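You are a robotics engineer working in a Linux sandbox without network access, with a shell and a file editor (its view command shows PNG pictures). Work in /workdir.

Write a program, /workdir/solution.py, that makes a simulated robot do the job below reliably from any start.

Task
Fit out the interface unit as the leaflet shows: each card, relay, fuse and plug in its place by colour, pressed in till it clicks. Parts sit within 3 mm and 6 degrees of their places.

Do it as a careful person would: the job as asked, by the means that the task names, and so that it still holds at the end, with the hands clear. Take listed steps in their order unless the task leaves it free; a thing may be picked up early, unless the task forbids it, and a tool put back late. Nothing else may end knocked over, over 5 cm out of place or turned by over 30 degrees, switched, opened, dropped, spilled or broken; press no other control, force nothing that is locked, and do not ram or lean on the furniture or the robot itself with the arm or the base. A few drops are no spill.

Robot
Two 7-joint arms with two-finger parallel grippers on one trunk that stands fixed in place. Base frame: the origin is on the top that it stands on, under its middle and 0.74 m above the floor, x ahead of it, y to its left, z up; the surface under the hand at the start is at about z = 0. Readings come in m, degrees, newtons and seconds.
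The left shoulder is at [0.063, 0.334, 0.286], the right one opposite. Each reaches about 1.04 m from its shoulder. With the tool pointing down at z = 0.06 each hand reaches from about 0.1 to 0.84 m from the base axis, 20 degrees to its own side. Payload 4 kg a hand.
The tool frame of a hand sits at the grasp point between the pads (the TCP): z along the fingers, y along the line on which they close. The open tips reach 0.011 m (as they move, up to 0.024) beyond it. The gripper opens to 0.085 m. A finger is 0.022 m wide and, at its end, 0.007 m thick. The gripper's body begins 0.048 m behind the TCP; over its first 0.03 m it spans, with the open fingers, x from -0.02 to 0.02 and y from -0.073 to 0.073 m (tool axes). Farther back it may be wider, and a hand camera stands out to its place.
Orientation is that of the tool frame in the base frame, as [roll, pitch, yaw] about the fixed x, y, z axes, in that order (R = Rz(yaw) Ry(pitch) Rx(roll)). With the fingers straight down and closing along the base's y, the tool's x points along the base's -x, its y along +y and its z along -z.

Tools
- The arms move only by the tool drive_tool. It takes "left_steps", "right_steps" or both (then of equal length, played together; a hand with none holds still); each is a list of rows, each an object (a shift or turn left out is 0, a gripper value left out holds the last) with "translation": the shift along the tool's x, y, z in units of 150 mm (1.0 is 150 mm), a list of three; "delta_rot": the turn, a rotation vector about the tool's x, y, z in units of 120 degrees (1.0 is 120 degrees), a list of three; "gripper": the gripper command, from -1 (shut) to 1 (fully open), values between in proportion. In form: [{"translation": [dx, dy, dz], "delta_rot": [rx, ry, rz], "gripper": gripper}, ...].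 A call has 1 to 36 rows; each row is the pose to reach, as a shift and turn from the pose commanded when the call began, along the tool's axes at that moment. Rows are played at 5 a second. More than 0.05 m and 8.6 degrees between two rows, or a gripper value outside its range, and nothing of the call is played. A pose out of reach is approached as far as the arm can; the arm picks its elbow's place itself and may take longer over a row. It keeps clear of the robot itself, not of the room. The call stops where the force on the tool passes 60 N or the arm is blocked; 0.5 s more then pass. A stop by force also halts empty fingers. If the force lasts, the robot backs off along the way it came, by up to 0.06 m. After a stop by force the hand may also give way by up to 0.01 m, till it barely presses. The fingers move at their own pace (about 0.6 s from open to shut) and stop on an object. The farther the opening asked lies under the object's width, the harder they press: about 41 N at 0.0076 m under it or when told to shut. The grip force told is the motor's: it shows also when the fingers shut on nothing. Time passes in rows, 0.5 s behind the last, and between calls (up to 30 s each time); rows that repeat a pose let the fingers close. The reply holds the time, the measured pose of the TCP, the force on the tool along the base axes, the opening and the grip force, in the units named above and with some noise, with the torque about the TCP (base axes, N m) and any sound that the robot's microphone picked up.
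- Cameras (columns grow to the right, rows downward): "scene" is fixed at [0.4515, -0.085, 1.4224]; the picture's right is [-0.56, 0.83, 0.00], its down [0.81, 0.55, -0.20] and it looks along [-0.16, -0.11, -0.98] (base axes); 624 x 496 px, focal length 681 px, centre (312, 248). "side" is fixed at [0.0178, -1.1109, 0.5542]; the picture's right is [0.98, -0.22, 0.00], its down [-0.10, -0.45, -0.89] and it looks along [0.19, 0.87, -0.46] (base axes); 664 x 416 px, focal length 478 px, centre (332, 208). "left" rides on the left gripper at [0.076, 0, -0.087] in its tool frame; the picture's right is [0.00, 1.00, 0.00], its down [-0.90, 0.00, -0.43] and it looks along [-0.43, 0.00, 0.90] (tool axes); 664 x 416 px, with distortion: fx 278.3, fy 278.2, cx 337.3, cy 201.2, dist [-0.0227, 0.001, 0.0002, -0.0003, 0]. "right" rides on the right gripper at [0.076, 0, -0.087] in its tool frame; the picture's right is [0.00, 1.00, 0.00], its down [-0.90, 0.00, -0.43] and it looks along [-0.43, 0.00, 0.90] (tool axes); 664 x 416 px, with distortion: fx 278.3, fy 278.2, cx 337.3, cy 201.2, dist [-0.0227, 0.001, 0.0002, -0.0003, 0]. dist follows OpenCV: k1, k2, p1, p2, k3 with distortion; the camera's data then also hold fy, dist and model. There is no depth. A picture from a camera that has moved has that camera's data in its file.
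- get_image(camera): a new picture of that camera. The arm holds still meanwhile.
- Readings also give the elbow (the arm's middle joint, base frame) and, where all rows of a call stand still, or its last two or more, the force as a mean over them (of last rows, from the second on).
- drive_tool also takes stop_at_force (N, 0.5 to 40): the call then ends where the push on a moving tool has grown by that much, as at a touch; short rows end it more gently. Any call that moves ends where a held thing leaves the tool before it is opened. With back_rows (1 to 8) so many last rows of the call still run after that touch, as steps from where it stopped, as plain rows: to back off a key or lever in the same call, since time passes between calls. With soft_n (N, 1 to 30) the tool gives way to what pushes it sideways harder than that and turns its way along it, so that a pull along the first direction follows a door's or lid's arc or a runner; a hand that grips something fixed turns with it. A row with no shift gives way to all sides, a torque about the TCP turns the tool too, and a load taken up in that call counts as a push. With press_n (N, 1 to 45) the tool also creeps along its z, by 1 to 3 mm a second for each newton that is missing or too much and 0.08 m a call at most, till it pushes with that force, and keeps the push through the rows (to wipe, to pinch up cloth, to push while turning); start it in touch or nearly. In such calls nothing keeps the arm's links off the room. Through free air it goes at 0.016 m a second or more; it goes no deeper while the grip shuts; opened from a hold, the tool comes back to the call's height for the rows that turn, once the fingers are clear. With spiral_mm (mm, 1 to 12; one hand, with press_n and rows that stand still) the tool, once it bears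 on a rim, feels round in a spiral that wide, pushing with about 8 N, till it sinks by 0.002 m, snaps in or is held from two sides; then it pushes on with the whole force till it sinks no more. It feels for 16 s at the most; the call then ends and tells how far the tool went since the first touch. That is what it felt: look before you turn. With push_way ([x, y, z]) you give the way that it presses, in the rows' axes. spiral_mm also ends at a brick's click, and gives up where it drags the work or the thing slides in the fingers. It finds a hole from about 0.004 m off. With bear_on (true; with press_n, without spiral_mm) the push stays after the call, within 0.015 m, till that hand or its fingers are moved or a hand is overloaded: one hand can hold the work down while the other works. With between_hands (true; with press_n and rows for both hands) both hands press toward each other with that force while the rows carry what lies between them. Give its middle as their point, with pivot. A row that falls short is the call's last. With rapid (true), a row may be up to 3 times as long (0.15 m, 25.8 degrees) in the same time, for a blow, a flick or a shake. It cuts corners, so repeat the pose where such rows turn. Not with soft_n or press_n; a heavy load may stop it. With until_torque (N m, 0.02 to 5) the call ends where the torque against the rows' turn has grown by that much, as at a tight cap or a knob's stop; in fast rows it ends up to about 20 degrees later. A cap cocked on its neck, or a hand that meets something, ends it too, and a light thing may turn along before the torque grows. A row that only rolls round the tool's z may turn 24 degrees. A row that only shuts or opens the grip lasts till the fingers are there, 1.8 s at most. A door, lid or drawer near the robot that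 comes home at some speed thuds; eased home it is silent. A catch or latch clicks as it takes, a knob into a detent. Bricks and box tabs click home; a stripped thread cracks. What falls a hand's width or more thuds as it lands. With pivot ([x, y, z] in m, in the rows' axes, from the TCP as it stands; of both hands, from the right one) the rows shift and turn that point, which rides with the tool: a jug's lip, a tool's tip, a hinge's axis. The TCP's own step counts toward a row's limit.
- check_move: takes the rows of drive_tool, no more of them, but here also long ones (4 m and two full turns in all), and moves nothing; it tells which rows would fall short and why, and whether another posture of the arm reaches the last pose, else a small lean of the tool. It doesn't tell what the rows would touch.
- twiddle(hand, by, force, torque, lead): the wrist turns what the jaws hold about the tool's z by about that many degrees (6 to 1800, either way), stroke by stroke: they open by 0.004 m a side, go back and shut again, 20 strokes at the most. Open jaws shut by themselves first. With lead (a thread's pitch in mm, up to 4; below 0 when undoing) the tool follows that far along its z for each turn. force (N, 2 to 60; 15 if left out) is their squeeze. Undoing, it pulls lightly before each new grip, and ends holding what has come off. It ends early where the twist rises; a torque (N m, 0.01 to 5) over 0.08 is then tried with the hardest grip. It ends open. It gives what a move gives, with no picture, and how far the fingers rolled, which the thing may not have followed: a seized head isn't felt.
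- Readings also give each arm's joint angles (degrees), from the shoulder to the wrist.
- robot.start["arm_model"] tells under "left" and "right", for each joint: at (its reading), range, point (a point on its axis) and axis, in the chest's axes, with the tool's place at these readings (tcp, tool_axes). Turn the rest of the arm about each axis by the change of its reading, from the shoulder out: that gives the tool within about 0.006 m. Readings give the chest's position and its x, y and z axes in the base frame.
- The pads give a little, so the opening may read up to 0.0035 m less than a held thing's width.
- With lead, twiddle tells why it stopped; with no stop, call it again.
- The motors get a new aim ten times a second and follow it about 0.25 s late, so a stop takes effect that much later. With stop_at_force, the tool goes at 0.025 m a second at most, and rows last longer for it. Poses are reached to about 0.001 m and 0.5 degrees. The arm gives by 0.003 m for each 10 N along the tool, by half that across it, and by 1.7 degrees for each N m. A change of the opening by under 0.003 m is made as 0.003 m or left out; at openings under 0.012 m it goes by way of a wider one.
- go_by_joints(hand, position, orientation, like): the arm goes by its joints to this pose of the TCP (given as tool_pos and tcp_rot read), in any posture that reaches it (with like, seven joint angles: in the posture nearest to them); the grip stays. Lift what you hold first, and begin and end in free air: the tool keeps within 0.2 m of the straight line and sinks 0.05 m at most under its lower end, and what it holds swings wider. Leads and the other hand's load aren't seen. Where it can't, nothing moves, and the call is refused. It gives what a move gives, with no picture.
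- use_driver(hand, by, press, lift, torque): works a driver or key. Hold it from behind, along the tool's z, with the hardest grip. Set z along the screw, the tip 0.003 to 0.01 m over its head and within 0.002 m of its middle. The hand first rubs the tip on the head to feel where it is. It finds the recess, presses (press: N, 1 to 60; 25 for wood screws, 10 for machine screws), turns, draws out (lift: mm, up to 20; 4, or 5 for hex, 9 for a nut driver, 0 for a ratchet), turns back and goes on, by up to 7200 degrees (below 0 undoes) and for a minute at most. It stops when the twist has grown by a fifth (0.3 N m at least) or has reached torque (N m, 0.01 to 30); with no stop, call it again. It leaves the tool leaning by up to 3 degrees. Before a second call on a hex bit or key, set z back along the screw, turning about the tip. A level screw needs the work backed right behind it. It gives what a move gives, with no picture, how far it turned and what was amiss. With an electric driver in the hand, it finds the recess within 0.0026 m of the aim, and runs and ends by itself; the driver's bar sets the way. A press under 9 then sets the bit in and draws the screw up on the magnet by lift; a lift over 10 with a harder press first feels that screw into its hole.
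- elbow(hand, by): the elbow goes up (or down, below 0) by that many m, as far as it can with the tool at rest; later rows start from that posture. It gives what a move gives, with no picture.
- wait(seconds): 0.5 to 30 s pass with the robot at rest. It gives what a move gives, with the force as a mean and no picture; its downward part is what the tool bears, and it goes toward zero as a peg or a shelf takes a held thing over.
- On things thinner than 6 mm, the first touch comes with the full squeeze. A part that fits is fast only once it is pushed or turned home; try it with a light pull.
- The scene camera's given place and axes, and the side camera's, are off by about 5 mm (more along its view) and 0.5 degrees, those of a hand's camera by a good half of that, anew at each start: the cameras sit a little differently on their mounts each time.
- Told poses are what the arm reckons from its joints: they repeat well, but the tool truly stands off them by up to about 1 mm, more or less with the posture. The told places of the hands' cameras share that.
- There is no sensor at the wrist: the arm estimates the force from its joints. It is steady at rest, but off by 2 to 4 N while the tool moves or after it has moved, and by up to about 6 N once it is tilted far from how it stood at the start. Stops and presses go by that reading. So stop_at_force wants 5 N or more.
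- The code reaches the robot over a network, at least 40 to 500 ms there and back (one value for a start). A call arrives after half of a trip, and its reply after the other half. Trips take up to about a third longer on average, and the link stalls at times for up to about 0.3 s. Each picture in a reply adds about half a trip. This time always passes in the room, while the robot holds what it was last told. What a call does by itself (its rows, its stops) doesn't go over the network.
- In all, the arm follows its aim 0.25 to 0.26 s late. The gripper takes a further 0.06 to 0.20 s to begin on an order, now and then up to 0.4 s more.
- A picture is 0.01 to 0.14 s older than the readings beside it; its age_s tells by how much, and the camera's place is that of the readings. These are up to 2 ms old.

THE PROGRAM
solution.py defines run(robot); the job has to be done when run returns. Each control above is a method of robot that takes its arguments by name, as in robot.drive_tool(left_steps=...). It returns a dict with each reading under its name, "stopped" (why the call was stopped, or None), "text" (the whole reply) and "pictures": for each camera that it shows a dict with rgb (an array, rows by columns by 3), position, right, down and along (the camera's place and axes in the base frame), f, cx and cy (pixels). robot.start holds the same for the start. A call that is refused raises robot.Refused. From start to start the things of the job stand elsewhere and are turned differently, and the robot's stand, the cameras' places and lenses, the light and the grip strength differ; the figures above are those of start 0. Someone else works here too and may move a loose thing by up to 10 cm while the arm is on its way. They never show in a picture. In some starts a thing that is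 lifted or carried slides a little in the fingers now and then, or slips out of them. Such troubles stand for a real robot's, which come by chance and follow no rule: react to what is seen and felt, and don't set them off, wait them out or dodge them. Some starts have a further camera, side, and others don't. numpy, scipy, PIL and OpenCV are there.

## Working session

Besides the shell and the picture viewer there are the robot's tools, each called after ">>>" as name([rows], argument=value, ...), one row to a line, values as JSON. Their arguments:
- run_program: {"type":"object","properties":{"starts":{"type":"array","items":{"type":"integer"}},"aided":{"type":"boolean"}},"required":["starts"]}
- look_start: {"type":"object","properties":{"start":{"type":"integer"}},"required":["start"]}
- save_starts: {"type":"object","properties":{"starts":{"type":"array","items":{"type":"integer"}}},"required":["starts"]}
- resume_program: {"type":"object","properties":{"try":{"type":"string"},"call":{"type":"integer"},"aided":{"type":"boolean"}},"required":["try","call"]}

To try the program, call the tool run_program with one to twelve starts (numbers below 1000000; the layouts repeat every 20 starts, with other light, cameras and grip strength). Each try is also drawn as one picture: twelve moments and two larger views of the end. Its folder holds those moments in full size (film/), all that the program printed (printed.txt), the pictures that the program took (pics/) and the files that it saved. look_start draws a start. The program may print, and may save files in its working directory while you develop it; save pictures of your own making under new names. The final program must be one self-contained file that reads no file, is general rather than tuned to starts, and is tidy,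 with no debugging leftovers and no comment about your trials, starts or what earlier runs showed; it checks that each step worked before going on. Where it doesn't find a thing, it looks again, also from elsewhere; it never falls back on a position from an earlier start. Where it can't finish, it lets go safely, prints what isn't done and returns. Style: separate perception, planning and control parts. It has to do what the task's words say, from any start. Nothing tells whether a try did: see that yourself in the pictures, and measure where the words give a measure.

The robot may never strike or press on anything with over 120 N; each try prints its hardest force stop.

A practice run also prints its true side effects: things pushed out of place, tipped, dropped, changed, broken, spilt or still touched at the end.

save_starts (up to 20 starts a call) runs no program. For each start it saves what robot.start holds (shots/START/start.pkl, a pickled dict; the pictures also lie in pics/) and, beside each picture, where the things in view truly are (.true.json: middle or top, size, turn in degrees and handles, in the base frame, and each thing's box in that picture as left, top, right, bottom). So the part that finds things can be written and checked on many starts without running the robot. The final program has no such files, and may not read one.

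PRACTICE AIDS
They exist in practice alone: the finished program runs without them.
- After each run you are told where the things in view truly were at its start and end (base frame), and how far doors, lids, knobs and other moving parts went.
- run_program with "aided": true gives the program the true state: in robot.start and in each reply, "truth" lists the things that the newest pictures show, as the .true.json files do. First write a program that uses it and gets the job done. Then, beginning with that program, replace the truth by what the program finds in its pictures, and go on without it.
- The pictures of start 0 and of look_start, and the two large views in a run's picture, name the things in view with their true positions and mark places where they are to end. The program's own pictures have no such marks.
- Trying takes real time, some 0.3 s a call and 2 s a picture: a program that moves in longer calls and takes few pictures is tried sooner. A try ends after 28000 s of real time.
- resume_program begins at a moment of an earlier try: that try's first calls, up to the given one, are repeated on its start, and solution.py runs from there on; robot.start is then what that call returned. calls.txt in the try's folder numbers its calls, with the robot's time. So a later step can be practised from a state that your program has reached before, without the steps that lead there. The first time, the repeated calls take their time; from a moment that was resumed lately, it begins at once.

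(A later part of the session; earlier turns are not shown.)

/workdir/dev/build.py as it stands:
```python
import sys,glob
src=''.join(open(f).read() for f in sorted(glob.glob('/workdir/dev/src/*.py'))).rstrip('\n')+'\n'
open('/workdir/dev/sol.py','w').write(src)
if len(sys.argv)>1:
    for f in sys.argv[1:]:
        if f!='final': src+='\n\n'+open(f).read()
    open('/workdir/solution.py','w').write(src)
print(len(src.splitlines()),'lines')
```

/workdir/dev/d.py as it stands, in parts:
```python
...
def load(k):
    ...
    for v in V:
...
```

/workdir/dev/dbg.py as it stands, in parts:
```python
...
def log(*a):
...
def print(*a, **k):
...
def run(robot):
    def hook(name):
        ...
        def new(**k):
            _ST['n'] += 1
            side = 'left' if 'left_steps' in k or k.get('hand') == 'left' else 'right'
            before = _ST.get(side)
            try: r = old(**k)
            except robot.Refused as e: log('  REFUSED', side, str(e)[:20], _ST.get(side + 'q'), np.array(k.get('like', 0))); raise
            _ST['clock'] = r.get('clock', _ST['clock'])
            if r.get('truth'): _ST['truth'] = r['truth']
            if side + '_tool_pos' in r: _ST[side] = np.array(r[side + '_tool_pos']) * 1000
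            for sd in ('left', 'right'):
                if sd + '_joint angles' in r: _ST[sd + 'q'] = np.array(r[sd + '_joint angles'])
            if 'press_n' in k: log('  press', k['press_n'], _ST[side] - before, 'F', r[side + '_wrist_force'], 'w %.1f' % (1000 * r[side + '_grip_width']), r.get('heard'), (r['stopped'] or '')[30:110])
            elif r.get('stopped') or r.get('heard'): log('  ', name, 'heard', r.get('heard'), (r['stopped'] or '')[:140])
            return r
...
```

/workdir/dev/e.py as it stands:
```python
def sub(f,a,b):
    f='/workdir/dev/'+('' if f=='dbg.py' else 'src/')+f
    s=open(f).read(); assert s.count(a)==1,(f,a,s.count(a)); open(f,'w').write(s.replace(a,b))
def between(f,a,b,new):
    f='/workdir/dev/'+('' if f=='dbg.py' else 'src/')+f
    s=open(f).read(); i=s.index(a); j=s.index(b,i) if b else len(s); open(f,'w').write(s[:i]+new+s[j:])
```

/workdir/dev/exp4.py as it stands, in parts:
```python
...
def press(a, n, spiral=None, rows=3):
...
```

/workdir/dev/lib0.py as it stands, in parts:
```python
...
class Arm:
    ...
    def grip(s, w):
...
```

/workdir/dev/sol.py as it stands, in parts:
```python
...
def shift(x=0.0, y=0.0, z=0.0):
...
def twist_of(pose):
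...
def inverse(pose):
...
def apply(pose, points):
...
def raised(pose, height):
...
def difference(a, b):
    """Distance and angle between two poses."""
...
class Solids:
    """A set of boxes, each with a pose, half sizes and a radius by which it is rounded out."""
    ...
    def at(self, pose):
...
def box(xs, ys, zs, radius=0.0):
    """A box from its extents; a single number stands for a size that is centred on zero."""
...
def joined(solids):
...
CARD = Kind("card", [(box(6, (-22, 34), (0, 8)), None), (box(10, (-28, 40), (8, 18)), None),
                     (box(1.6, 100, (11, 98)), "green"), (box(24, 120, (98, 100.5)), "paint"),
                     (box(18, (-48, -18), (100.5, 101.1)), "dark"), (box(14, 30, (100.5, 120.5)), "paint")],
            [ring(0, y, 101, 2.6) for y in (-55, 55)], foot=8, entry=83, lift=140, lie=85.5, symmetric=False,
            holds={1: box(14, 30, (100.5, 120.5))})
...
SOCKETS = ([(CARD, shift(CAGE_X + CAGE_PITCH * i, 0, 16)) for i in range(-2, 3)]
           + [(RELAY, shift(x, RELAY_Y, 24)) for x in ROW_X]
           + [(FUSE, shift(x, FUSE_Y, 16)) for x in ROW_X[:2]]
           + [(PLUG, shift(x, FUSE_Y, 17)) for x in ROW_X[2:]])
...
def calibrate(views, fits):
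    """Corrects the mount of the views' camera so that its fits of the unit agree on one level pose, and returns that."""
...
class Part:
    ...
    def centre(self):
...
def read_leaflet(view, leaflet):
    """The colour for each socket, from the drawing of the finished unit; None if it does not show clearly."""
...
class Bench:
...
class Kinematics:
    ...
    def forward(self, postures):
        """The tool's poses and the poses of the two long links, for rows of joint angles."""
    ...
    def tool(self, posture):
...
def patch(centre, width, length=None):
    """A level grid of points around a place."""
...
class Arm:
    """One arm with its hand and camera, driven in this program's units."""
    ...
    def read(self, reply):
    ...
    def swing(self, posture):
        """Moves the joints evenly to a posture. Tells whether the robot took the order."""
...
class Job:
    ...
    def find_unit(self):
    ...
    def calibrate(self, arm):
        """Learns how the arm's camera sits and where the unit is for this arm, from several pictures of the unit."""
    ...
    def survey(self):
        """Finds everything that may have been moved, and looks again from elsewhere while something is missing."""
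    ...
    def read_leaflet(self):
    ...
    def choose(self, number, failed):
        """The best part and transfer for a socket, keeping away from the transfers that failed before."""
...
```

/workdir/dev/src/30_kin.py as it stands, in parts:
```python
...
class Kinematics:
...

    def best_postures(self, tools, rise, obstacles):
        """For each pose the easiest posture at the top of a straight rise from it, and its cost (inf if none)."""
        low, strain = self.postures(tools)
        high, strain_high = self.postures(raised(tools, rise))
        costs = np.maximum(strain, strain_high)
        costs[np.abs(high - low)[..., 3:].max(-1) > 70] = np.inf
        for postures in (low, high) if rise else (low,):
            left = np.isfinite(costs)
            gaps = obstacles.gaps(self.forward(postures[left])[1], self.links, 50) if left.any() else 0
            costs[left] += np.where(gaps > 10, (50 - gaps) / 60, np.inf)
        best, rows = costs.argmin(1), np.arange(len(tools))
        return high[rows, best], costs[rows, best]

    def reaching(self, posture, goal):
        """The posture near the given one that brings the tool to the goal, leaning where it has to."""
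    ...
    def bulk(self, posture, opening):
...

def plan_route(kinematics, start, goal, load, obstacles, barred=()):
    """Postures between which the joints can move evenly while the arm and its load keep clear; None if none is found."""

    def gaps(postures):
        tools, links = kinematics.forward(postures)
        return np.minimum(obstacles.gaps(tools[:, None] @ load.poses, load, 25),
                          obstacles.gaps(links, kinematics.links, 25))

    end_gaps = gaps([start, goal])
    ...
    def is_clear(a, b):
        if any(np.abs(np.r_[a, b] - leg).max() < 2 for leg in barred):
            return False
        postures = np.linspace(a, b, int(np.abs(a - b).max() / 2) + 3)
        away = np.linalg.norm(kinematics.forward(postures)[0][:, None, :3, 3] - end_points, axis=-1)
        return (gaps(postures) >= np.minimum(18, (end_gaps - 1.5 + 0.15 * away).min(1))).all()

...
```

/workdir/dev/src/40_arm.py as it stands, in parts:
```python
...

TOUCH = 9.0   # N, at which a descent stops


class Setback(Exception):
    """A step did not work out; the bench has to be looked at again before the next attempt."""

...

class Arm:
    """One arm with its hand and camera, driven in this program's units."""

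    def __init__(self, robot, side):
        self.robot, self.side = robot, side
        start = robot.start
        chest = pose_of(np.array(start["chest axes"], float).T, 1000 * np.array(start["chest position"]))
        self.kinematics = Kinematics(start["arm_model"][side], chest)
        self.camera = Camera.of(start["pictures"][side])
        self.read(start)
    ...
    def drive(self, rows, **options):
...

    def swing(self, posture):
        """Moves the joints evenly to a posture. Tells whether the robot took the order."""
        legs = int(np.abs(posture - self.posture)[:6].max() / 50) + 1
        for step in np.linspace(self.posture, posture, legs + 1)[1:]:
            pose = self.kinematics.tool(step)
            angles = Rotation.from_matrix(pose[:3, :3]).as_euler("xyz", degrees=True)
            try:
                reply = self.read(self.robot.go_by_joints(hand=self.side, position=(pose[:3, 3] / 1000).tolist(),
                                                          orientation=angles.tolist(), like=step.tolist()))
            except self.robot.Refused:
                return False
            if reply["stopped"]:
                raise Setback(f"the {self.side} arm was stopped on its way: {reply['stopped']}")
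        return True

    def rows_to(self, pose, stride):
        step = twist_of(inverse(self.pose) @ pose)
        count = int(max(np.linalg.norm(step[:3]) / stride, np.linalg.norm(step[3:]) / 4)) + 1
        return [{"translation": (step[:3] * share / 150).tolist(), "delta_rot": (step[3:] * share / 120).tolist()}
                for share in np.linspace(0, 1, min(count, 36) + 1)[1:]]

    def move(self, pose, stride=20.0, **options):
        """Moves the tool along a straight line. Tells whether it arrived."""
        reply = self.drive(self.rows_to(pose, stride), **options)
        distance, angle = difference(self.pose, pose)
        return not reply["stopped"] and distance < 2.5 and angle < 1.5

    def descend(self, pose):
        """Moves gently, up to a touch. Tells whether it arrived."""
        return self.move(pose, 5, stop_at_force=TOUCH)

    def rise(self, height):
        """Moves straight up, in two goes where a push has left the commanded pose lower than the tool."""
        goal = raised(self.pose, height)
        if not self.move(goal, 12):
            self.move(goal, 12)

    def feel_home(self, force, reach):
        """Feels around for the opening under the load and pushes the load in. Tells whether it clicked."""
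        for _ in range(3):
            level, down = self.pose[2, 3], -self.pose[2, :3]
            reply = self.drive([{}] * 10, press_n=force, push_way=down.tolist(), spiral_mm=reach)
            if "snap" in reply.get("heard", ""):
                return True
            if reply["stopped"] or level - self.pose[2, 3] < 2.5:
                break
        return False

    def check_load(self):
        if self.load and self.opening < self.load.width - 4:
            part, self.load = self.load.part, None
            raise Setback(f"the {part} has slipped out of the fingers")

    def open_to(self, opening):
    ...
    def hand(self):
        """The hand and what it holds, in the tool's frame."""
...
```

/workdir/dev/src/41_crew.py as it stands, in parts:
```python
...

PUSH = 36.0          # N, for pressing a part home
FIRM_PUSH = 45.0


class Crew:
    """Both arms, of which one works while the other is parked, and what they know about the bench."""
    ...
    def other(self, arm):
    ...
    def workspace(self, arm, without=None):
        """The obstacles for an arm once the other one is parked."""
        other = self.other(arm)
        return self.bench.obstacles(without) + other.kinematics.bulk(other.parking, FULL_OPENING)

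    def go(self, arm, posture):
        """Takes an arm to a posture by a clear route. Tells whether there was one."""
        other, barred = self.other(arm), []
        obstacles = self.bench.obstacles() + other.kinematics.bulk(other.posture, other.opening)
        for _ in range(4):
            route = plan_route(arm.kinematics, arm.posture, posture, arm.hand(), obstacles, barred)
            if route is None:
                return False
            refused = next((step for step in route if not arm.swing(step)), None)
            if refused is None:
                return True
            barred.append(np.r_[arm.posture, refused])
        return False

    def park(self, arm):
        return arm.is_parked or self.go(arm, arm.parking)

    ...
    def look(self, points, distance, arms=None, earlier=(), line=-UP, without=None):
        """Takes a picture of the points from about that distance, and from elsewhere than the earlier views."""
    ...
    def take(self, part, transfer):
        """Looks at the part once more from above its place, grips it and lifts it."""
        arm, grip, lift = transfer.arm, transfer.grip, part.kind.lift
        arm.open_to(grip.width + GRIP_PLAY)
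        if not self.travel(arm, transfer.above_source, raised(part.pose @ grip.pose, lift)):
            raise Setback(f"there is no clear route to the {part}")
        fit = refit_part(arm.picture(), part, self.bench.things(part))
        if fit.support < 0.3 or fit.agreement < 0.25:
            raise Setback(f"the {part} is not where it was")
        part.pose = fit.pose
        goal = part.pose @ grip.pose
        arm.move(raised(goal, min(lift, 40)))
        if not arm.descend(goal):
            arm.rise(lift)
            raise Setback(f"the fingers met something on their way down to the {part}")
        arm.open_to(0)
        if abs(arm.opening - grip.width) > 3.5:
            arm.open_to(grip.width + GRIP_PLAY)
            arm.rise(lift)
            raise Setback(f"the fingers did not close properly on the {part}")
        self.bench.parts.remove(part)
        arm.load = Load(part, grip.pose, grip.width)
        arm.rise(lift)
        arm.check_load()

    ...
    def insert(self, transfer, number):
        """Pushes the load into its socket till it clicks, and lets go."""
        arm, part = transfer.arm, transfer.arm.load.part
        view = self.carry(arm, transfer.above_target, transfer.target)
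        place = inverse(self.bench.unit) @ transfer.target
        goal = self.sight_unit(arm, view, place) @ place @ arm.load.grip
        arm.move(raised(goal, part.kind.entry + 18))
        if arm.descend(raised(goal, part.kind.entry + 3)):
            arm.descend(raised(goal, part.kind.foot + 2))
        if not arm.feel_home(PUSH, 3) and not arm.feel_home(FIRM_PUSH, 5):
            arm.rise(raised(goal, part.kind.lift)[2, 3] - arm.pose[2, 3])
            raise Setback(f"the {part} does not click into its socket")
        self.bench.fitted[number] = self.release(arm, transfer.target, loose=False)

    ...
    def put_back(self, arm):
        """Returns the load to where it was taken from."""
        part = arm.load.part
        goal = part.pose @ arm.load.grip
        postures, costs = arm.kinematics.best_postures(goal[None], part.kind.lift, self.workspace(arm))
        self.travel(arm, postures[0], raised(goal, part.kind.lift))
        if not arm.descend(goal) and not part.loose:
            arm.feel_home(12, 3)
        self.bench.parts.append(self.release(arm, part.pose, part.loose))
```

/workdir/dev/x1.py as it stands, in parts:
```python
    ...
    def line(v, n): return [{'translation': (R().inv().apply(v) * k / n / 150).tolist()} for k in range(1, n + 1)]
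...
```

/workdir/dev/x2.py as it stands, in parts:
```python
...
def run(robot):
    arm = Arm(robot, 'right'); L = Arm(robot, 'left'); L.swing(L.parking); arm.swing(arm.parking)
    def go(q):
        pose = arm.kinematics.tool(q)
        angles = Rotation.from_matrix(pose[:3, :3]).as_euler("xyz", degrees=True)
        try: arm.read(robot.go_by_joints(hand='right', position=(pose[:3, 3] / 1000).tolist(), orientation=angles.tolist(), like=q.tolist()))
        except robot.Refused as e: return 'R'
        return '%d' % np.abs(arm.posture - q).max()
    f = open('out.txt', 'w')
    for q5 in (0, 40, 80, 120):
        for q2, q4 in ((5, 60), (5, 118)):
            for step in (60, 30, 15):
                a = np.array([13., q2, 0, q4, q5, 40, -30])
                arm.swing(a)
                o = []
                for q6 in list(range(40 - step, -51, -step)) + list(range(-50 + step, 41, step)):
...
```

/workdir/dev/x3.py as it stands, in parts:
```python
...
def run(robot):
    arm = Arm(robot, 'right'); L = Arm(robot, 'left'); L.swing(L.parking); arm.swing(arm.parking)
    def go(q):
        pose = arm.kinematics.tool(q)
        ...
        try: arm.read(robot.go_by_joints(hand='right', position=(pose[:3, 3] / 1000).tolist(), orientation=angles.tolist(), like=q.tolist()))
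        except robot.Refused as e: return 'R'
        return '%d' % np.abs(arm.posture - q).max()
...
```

>>> run_program(starts=[69], aided=true)

```text
start 69: the program ran to its end; ended at 125 s after 43 calls; force stops 0; side effects: none; picture: runs/026_start69/film.png
truly, at the start (base frame, m): red plug-in card middle [0.34, 0.414, 0.067], turned -67.0 degrees; white plug-in card middle [0.371, 0.341, 0.067], turned -67.0 degrees; yellow plug-in card middle [0.308, 0.488, 0.067], turned -67.0 degrees; green plug-in card middle [0.355, 0.377, 0.067], turned -67.0 degrees; blue plug-in card middle [0.324, 0.451, 0.067], turned -67.0 degrees; orange relay middle [0.434, -0.267, 0.011], turned 126.0 degrees; purple relay middle [0.332, -0.121, 0.03], turned -90.0 degrees; purple relay middle [0.406, -0.194, 0.011], turned -107.0 degrees; orange relay middle [0.378, -0.337, 0.011], turned -33.0 degrees; pink fuse middle [0.27, -0.325, 0.005], turned 143.0 degrees; teal fuse middle [0.268, -0.167, 0.022], turned -90.0 degrees; green terminal plug middle [0.111, -0.012, 0.008], turned -13.0 degrees; green terminal plug middle [0.268, -0.213, 0.022], turned -90.0 degrees; leaflet middle [0.58, -0.039, 0.133], turned -92.0 degrees; relay holder middle [0.3, -0.19, 0.008], turned -90.0 degrees; card holder middle [0.339, 0.416, 0.02], turned -67.0 degrees
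truly, at the end (base frame, m): red plug-in card middle [0.34, 0.414, 0.067], turned -67.0 degrees; white plug-in card middle [0.371, 0.341, 0.067], turned -67.0 degrees; yellow plug-in card middle [0.308, 0.488, 0.067], turned -67.0 degrees; green plug-in card middle [0.355, 0.377, 0.067], turned -67.0 degrees; blue plug-in card middle [0.324, 0.451, 0.067], turned -67.0 degrees; orange relay middle [0.434, -0.267, 0.011], turned 126.0 degrees; purple relay middle [0.332, -0.121, 0.03], turned -90.0 degrees; purple relay middle [0.406, -0.194, 0.011], turned -107.0 degrees; orange relay middle [0.378, -0.337, 0.011], turned -33.0 degrees; pink fuse middle [0.27, -0.325, 0.005], turned 143.0 degrees; teal fuse middle [0.268, -0.167, 0.022], turned -90.0 degrees; green terminal plug middle [0.111, -0.012, 0.008], turned -13.0 degrees; green terminal plug middle [0.268, -0.213, 0.022], turned -90.0 degrees
```

```bash
cd /workdir; cat runs/026*/out.txt | tr -d '\n' | sed 's/]]\([0-9]\)/]]\n\1/g'
```

```text
85 True 2 [[  74.    3.  -67.] [ 585. -256.  324.]] [[ 70.  55. -46.] [562. -80. 387.]]
85 True 2 [[  77.  -13.  -62.] [ 633. -365.  340.]] [[  73.   50.  -46.] [ 596. -144.  390.]]
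85 True 3 [[  77.    5.  -63.] [ 586. -281.  320.]] [[  70.   56.  -44.] [ 559. -109.  365.]]
85 True 6 [[  57.  -58.   58.] [ 399. -469. 1123.]] [[  96.   24.  -12.] [ 720. -168.  627.]]
85 True 1 [[  57.  -58.   58.] [ 399. -469. 1123.]] [[  96.   25.   12.] [ 741. -164.  773.]]
28 True 1 [[  74.    3.  -67.] [ 585. -256.  324.]] [[ 70.  55. -46.] [562. -80. 387.]]
28 True 1 [[  77.  -13.  -62.] [ 633. -365.  340.]] [[  73.   50.  -46.] [ 596. -144.  390.]]
28 True 2 [[  77.    5.  -63.] [ 586. -281.  320.]] [[  70.   56.  -44.] [ 559. -109.  365.]]
28 True 4 [[  57.  -58.   58.] [ 399. -469. 1123.]] [[  96.   24.  -12.] [ 720. -168.  627.]]
28 True 0 [[  57.  -58.   58.] [ 399. -469. 1123.]] [[  96.   25.   12.] [ 741. -164.  773.]]
0 True 1 [[  74.    3.  -67.] [ 585. -256.  324.]] [[ 70.  55. -46.] [562. -80. 387.]]
0 True 2 [[  77.  -13.  -62.] [ 633. -365.  340.]] [[  73.   50.  -46.] [ 596. -144.  390.]]
0 True 3 [[  77.    5.  -63.] [ 586. -281.  320.]] [[  70.   56.  -44.] [ 559. -109.  365.]]
0 True 3 [[  57.  -58.   58.] [ 399. -469. 1123.]] [[  96.   24.  -12.] [ 720. -168.  627.]]
0 True 1 [[  57.  -58.   58.] [ 399. -469. 1123.]] [[  96.   25.   12.] [ 741. -164.  773.]]
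```

```bash
cd /workdir; python3 - <<'E'
s=open('dev/x2.py').read()
s=s.replace("    arm = Arm(robot, 'right'); L = Arm(robot, 'left'); L.swing(L.parking); arm.swing(arm.parking)\n","""    print(sorted(robot.start)[:6], 'arm_model' in robot.start)
    import pickle
    s0 = pickle.load(open('/workdir/shots/9/start.pkl', 'rb'))
    for k in ('arm_model', 'chest axes', 'chest position'): robot.start.setdefault(k, s0[k])
    robot.start['pictures'] = s0['pictures']
    arm = Arm(robot, 'right'); print(robot.start['left_joint angles'], arm.posture)
""").replace("return 'R'","return 'R ' + str(e)")
i=s.index("    for q5 in")
s=s[:i]+'''    a = arm.posture.copy(); b = np.array([13.4,8.2,-0.2,88.7,97.6,-0.3,-30.3])
    tests = [b, a + (b - a) * 0.5, a + (b - a) * 0.25] + [np.where(np.arange(7) == j, b, a) for j in (3, 5)] + [np.where(np.arange(7) == j, a, b) for j in (3, 5)] + [a + 2 * (b - a)]
    for t in tests:
        r = go(t)
        print(t, r[:150], arm.kinematics.tool(t)[:3, :3].ravel() * 100, '' if r[0] == 'R' else go(a), file=f, flush=True)
'''
open('dev/x3.py','w').write(s)
E
python3 dev/build.py dev/x3.py; sed -n 216,221p runs/016_start69/calls.txt
```

```text
1666 lines
216 565.5 s go_by_joints
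217 568.2 s go_by_joints
218 570.9 s go_by_joints
219 575.2 s go_by_joints
220 577.9 s go_by_joints
221 580.6 s go_by_joints
```

>>> resume_program(try="016_start69", call=219)

```text
start 69: the program ran to its end; ended at 602 s after 13 calls; force stops 0; side effects: if relay3 is still touched; picture: runs/027_start69/film.png
truly, at the start (base frame, m): red plug-in card middle [0.34, 0.414, 0.067], turned -67.0 degrees; white plug-in card middle [0.371, 0.341, 0.067], turned -67.0 degrees; yellow plug-in card middle [0.308, 0.488, 0.067], turned -67.0 degrees; green plug-in card middle [0.355, 0.377, 0.067], turned -67.0 degrees; blue plug-in card middle [0.324, 0.451, 0.067], turned -67.0 degrees; orange relay middle [0.434, -0.267, 0.011], turned 126.0 degrees; purple relay middle [0.332, -0.121, 0.03], turned -90.0 degrees; purple relay middle [0.406, -0.194, 0.011], turned -107.0 degrees; orange relay middle [0.378, -0.337, 0.011], turned -33.0 degrees; pink fuse middle [0.27, -0.325, 0.005], turned 143.0 degrees; teal fuse middle [0.268, -0.167, 0.022], turned -90.0 degrees; green terminal plug middle [0.111, -0.012, 0.008], turned -13.0 degrees; green terminal plug middle [0.268, -0.213, 0.022], turned -90.0 degrees; leaflet middle [0.58, -0.039, 0.133], turned -92.0 degrees; relay holder middle [0.3, -0.19, 0.008], turned -90.0 degrees; card holder middle [0.339, 0.416, 0.02], turned -67.0 degrees
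truly, at the end (base frame, m): red plug-in card middle [0.32, 0.261, 0.077], turned -90.0 degrees; white plug-in card middle [0.32, 0.235, 0.077], turned -90.0 degrees; yellow plug-in card middle [0.32, 0.21, 0.077], turned -90.0 degrees; green plug-in card middle [0.32, 0.185, 0.077], turned -90.0 degrees; blue plug-in card middle [0.32, 0.159, 0.077], turned -90.0 degrees; orange relay middle [0.354, 0.097, 0.047], turned -90.0 degrees; purple relay middle [0.354, 0.059, 0.048], turned -90.0 degrees; purple relay middle [0.354, 0.017, 0.048], turned -89.0 degrees; orange relay middle [0.685, -0.528, 0.69], turned 160.0 degrees; pink fuse middle [0.27, -0.325, 0.005], turned 143.0 degrees; teal fuse middle [0.268, -0.167, 0.022], turned -90.0 degrees; green terminal plug middle [0.111, -0.012, 0.008], turned -13.0 degrees; green terminal plug middle [0.268, -0.213, 0.022], turned -90.0 degrees
['arm_model', 'chest axes', 'chest position', 'clock', 'left_elbow', 'left_grip_force'] True
[1.5, -5.2, 1.2, 45.4, -0.8, 44.8, 49.3] [  5.  14.   2.  60.  58.  58. -21.]
```

```bash
cd /workdir; cat runs/027*/out.txt
```

```text
[ 13.   8.  -0.  89.  98.  -0. -30.] R it found no way there; nothing moved [-18.  20.  96.  91. -35.  24.  38.  92. -12.] 
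[  9.  11.   1.  74.  78.  29. -26.] 1 [ 27. -19.  94.  73. -59. -33.  62.  78.  -2.] 1
[  7.  12.   1.  67.  68.  43. -23.] 1 [ 45. -34.  83.  53. -65. -55.  72.  68. -11.] 1
[  5.  14.   2.  89.  58.  58. -21.] 1 [ 87. -11.  48.  30. -66. -69.  39.  75. -54.] 2
[  5.  14.   2.  60.  58.  -0. -21.] 0 [-27. -12.  95.  59. -80.   7.  76.  59.  29.] 0
[ 13.   8.  -0.  60.  98.  -0. -30.] R it found no way there; nothing moved [-36. -24.  90.  86. -46.  22.  36.  86.  37.] 
[ 13.   8.  -0.  89.  98.  58. -30.] 2 [ 63. -27.  73.  69. -22. -69.  35.  94.   5.] 0
[ 22.   3.  -2. 118. 137. -58. -40.] R it found no way there; nothing moved [-75.  65. -10.  48.  65.  59.  45.  39. -80.] 
```

```bash
cd /workdir/dev && python3 - <<'E'
from e import *
between('40_arm.py','    def swing(self, posture):','    def move(self','''    def swing(self, posture):
        """Moves the joints evenly to a posture. Where the robot refuses that, the tool is led along the same curve."""
        legs = int(np.abs(posture - self.posture)[:6].max() / 50) + 1
        for step in np.linspace(self.posture, posture, legs + 1)[1:]:
            pose = self.kinematics.tool(step)
            angles = Rotation.from_matrix(pose[:3, :3]).as_euler("xyz", degrees=True)
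            try:
                reply = self.read(self.robot.go_by_joints(hand=self.side, position=(pose[:3, 3] / 1000).tolist(),
                                                          orientation=angles.tolist(), like=step.tolist()))
            except self.robot.Refused:
                curve = self.kinematics.forward(np.linspace(self.posture, step, 37))[0]
                reply = self.drive([row_of(twist_of(inverse(curve[0]) @ pose)) for pose in curve[1:]])
            self.check_load()
            if reply["stopped"]:
                raise Setback(f"the {self.side} arm was stopped on its way: {reply['stopped']}")
            if np.abs(self.posture - step).max() > 20:
                return

''')
sub('40_arm.py','''    def move(self, pose, stride=20.0, **options):
        """Moves the tool along a straight line. Tells whether it arrived."""
        reply = self.drive(self.rows_to(pose, stride), **options)
''','''    def move(self, pose, stride=20.0, **options):
        """Moves the tool along a straight line. Tells whether it arrived."""
        step = twist_of(inverse(self.pose) @ pose)
        count = min(int(max(np.linalg.norm(step[:3]) / stride, np.linalg.norm(step[3:]) / 4)) + 1, 36)
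        reply = self.drive([row_of(step * (i + 1) / count) for i in range(count)], **options)
''')
sub('40_arm.py','''class Arm:
''','''def row_of(step):
    return {"translation": (step[:3] / 150).tolist(), "delta_rot": (step[3:] / 120).tolist()}


class Arm:
''')
s=open('x3.py').read()
i=s.index("    tests =")
open('x3.py','w').write(s[:i]+'''    for t in (b, np.array([13.9, 29.5, 0.1, 133., 94., -43.5, -25.]) - [0, 20, 0, 20, 0, 0, 0], a):
        c = robot.start['clock']; arm.swing(t); print(t, arm.posture, difference(arm.pose, arm.kinematics.tool(t)), file=f, flush=True)
''')
E
cd ..; python3 dev/build.py dev/x3.py
```

```text
1667 lines
```

>>> resume_program(try="016_start69", call=219)

```text
start 69: the program ran to its end; ended at 606 s after 8 calls; force stops 0; side effects: if relay3 is still touched; picture: runs/028_start69/film.png
truly, at the start (base frame, m): red plug-in card middle [0.34, 0.414, 0.067], turned -67.0 degrees; white plug-in card middle [0.371, 0.341, 0.067], turned -67.0 degrees; yellow plug-in card middle [0.308, 0.488, 0.067], turned -67.0 degrees; green plug-in card middle [0.355, 0.377, 0.067], turned -67.0 degrees; blue plug-in card middle [0.324, 0.451, 0.067], turned -67.0 degrees; orange relay middle [0.434, -0.267, 0.011], turned 126.0 degrees; purple relay middle [0.332, -0.121, 0.03], turned -90.0 degrees; purple relay middle [0.406, -0.194, 0.011], turned -107.0 degrees; orange relay middle [0.378, -0.337, 0.011], turned -33.0 degrees; pink fuse middle [0.27, -0.325, 0.005], turned 143.0 degrees; teal fuse middle [0.268, -0.167, 0.022], turned -90.0 degrees; green terminal plug middle [0.111, -0.012, 0.008], turned -13.0 degrees; green terminal plug middle [0.268, -0.213, 0.022], turned -90.0 degrees; leaflet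 middle [0.58, -0.039, 0.133], turned -92.0 degrees; relay holder middle [0.3, -0.19, 0.008], turned -90.0 degrees; card holder middle [0.339, 0.416, 0.02], turned -67.0 degrees
truly, at the end (base frame, m): red plug-in card middle [0.32, 0.261, 0.077], turned -90.0 degrees; white plug-in card middle [0.32, 0.235, 0.077], turned -90.0 degrees; yellow plug-in card middle [0.32, 0.21, 0.077], turned -90.0 degrees; green plug-in card middle [0.32, 0.185, 0.077], turned -90.0 degrees; blue plug-in card middle [0.32, 0.159, 0.077], turned -90.0 degrees; orange relay middle [0.354, 0.097, 0.047], turned -90.0 degrees; purple relay middle [0.354, 0.059, 0.048], turned -90.0 degrees; purple relay middle [0.354, 0.017, 0.048], turned -89.0 degrees; orange relay middle [0.684, -0.53, 0.687], turned 158.0 degrees; pink fuse middle [0.27, -0.325, 0.005], turned 143.0 degrees; teal fuse middle [0.268, -0.167, 0.022], turned -90.0 degrees; green terminal plug middle [0.111, -0.012, 0.008], turned -13.0 degrees; green terminal plug middle [0.268, -0.213, 0.022], turned -90.0 degrees
['arm_model', 'chest axes', 'chest position', 'clock', 'left_elbow', 'left_grip_force'] True
[1.5, -5.2, 1.2, 45.4, -0.8, 44.8, 49.3] [  5.  14.   2.  60.  58.  58. -21.]
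```

```bash
cd /workdir; cat runs/028*/out.txt; tail -8 runs/028*/calls.txt
```

```text
[ 13.   8.  -0.  89.  98.  -0. -30.] [ 11.   8.  -3.  89.  98.  -0. -30.] (np.float64(1.03985485960149), np.float64(0.14941796409078648))
[ 14.  10.   0. 113.  94. -44. -25.] [  6.  10.  -9. 113.  95. -41. -26.] (np.float64(2.1900369127042305), np.float64(0.44830247805112916))
[  5.  14.   2.  60.  58.  58. -21.] [  7.  14.   4.  60.  57.  58. -20.] (np.float64(0.5465945870539258), np.float64(0.2875288710170325))
217 568.2 s go_by_joints
218 570.9 s go_by_joints
219 575.1 s go_by_joints
220 577.6 s go_by_joints
221 585.7 s drive_tool
222 594.0 s drive_tool
223 602.2 s drive_tool
224 605.9 s go_by_joints
```

```bash
cd /workdir/dev && python3 - <<'E'
from e import *
between('40_arm.py','    def swing(self, posture):','    def move(self','''    def swing(self, posture):
        """Moves the joints evenly to a posture. Tells whether the arm kept to the postures that were meant."""
        legs = int(np.abs(posture - self.posture)[:6].max() / 50) + 1
        for step in np.linspace(self.posture, posture, legs + 1)[1:]:
            pose = self.kinematics.tool(step)
            angles = Rotation.from_matrix(pose[:3, :3]).as_euler("xyz", degrees=True)
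            try:
                self.check_way(self.read(self.robot.go_by_joints(hand=self.side, position=(pose[:3, 3] / 1000).tolist(),
                                                                 orientation=angles.tolist(), like=step.tolist())))
            except self.robot.Refused:
                self.trace(step)
            if np.abs(self.posture - step).max() > 25:
                return False
        return True

    def trace(self, posture):
        """Leads the tool along the curve that it would take if the joints moved evenly to the posture."""
        count = int(np.abs(posture - self.posture) @ (2, 2, 2, 2, 1, 1, 1) / 5) + 2
        curve = self.kinematics.forward(np.linspace(self.posture, posture, count))[0]
        for first in range(0, count - 1, 36):
            steps = inverse(curve[first]) @ curve[first + 1:first + 37]
            self.check_way(self.drive([row_of(twist_of(step)) for step in steps]))

    def check_way(self, reply):
        self.check_load()
        if reply["stopped"]:
            raise Setback(f"the {self.side} arm was stopped on its way: {reply['stopped']}")

''')
between('40_arm.py','    def descend(self, pose):','    def rise(','''    def descend(self, pose):
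        """Moves gently, up to a touch that is felt twice. Tells whether it arrived."""
        return any(self.move(pose, 5, stop_at_force=TOUCH) for _ in range(2))

''')
between('40_arm.py','    def feel_home(','    def check_load(','''    def press(self, force, **options):
        """Pushes straight down with that force. Tells whether something clicked."""
        reply = self.drive([{}] * 10, press_n=force, push_way=(-self.pose[2, :3]).tolist(), **options)
        return "snap" in reply.get("heard", "")

    def press_home(self, rim):
        """Presses the load in till it clicks, feeling around for the opening while the tool is not below that level."""
        if self.press(LIGHT_PUSH):
            return True
        for force, reach in ((PUSH, 3), (PUSH, 3), (FIRM_PUSH, 5)):
            if self.pose[2, 3] > rim - 2 and self.press(force, spiral_mm=reach):
                return True
            if self.pose[2, 3] < rim - 1.5 and self.press(force):
                return True
        return False

''')
sub('40_arm.py','TOUCH = 9.0   # N, at which a descent stops\n','''TOUCH = 9.0         # N, at which a descent stops
LIGHT_PUSH = 18.0   # N, which a part bears on the rim of its socket without turning in the fingers
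PUSH = 36.0
FIRM_PUSH = 45.0
''')
sub('41_crew.py','''PUSH = 36.0          # N, for pressing a part home
FIRM_PUSH = 45.0


''','\n')
sub('41_crew.py','if not arm.feel_home(PUSH, 3) and not arm.feel_home(FIRM_PUSH, 5):','if not arm.press_home(goal[2, 3] + part.kind.foot):')
sub('41_crew.py','arm.feel_home(12, 3)','arm.press(12, spiral_mm=3)')
between('41_crew.py','        other, barred = self.other(arm), []','    def park(','''        other = self.other(arm)
        obstacles = self.bench.obstacles() + other.kinematics.bulk(other.posture, other.opening)
        for _ in range(3):
            route = plan_route(arm.kinematics, arm.posture, posture, arm.hand(), obstacles)
            if route is None:
                return False
            if all(arm.swing(step) for step in route):
                return True
        return False

''')
sub('30_kin.py',', obstacles, barred=()):',', obstacles):')
sub('30_kin.py','''        if any(np.abs(np.r_[a, b] - leg).max() < 2 for leg in barred):
            return False
''','')
sub('41_crew.py','if fit.support < 0.3 or fit.agreement < 0.25:','if fit.support < 0.3 or fit.support + fit.agreement < 0.75:')
sub('dbg.py',"log('  REFUSED', side, str(e)[:20], _ST.get(side + 'q'), np.array(k.get('like', 0))); raise","log('  REFUSED', side, str(e)[:40]); _ST['n'] -= 1; raise")
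sub('dbg.py',"log('  press', k['press_n'],","log('  press', k['press_n'], k.get('spiral_mm', ''),")
E
cat > drops.py <<'E'


# ---- data collection: drop parts on their way (development only)
def _do(self):
    crew, bench = self.crew, self.bench
    self.find_unit()
    for arm in (crew.right, crew.left): self.calibrate(arm)
    self.survey(); self.read_leaflet()
    rng = np.random.default_rng(int(bench.leaflet[0, 3] * 1000)); out = []; junk = []
    for number in range(13):
        try:
            kind, seat = SOCKETS[number]
            part, tr = self.choose(number, [])
            blocked = any(np.linalg.norm((j - (bench.unit @ seat)[:3, 3])[:2]) < (110 if kind is CARD else 50) for j in junk)
            if any(np.linalg.norm(j - part.centre) < (100 if kind is CARD else 45) for j in junk): continue
            crew.take(part, tr); arm = tr.arm
            if not blocked and not tr.staged and rng.random() > (0.25 if kind is CARD else 0.8):
                crew.insert(tr, number); continue
            goal = arm.kinematics.reaching(tr.above_target, raised(tr.target @ arm.load.grip, kind.lift))
            route = [arm.posture] + plan_route(arm.kinematics, arm.posture, goal, arm.hand(), crew.workspace(arm))
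            lens = np.cumsum([0] + [np.abs(a - b).max() for a, b in zip(route, route[1:])]); u = rng.uniform(0.1, 1) * lens[-1]
            for q, l in zip(route[1:], lens[1:]):
                if l < u: arm.swing(q)
            arm.swing(np.array([np.interp(u, lens, np.array(route)[:, j]) for j in range(7)]))
            where = apply(arm.pose @ inverse(arm.load.grip), kind.middle); arm.load = None
            arm.open_to(tr.grip.width + 8); arm.drive([{}] * 5); arm.rise(40)
            bench.unexplored = box(160, 160, (0, 100 if kind is not CARD else 170)).at(shift(*where[:2]))
            crew.look(patch(where * (1, 1, 0), 300), 380)
            known = [p.centre for p in bench.parts + list(bench.fitted.values())] + junk
            c = [t for t in _ST['truth'] if t['name'].split()[0] == part.colour and t['name'].split()[-1] == kind.name]
            c = [t for t in c if min(np.linalg.norm(np.array(t['centre']) * 1000 - k) for k in known) > 6]
            if not c: log('DROP', part, where, 'LOST'); bench.unexplored = Solids(); continue
            t = c[0]; centre = np.array(t['centre']) * 1000; views = []
            bench.unexplored = box(0, 0, 0, kind.height * 0.65).at(shift(*centre))
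            for _ in range(4): views.append(crew.look(patch(centre + (0, 0, 10), kind.height), 200 if kind is not CARD else 280, earlier=views))
            log('DROP', part, where, '->', centre, 'tilt', t['tilt'], 'unit', apply(inverse(bench.unit), centre), 'holder', apply(inverse(bench.holder), centre))
            out.append(dict(kind=kind.name, colour=part.colour, truth=t, where=where, number=number, junk=list(junk), unit=bench.unit, holder=bench.holder, rack=bench.rack, leaflet=bench.leaflet,
                            parts=[(p.kind.name, p.colour, p.pose, p.loose) for p in bench.parts], fitted={n: (p.kind.name, p.colour, p.pose) for n, p in bench.fitted.items()},
                            views=[dict(cam=dict(v.camera.__dict__), image=v.image, told=v.told_pose, tool=v.tool, opening=v.opening) for v in views]))
            junk.append(centre); bench.unexplored = Solids()
            _pk.dump(out, open('drops.pkl', 'wb'))
            if kind is CARD and centre[2] > 60: _JUNK.append(box(0, 0, 0, 70).at(shift(*centre)))
        except Setback as e:
            log('skip', e); bench.unexplored = Solids()
            for arm in crew.arms:
                if arm.load: arm.load = None; arm.open_to(60); arm.rise(50)
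_JUNK = []
_obst = Bench.obstacles
Bench.obstacles = lambda self, without=None: _obst(self, without) + joined(_JUNK)
Job.do = _do
E
cd ..; python3 dev/build.py dev/dbg.py dev/drops.py
```

```text
1794 lines
```

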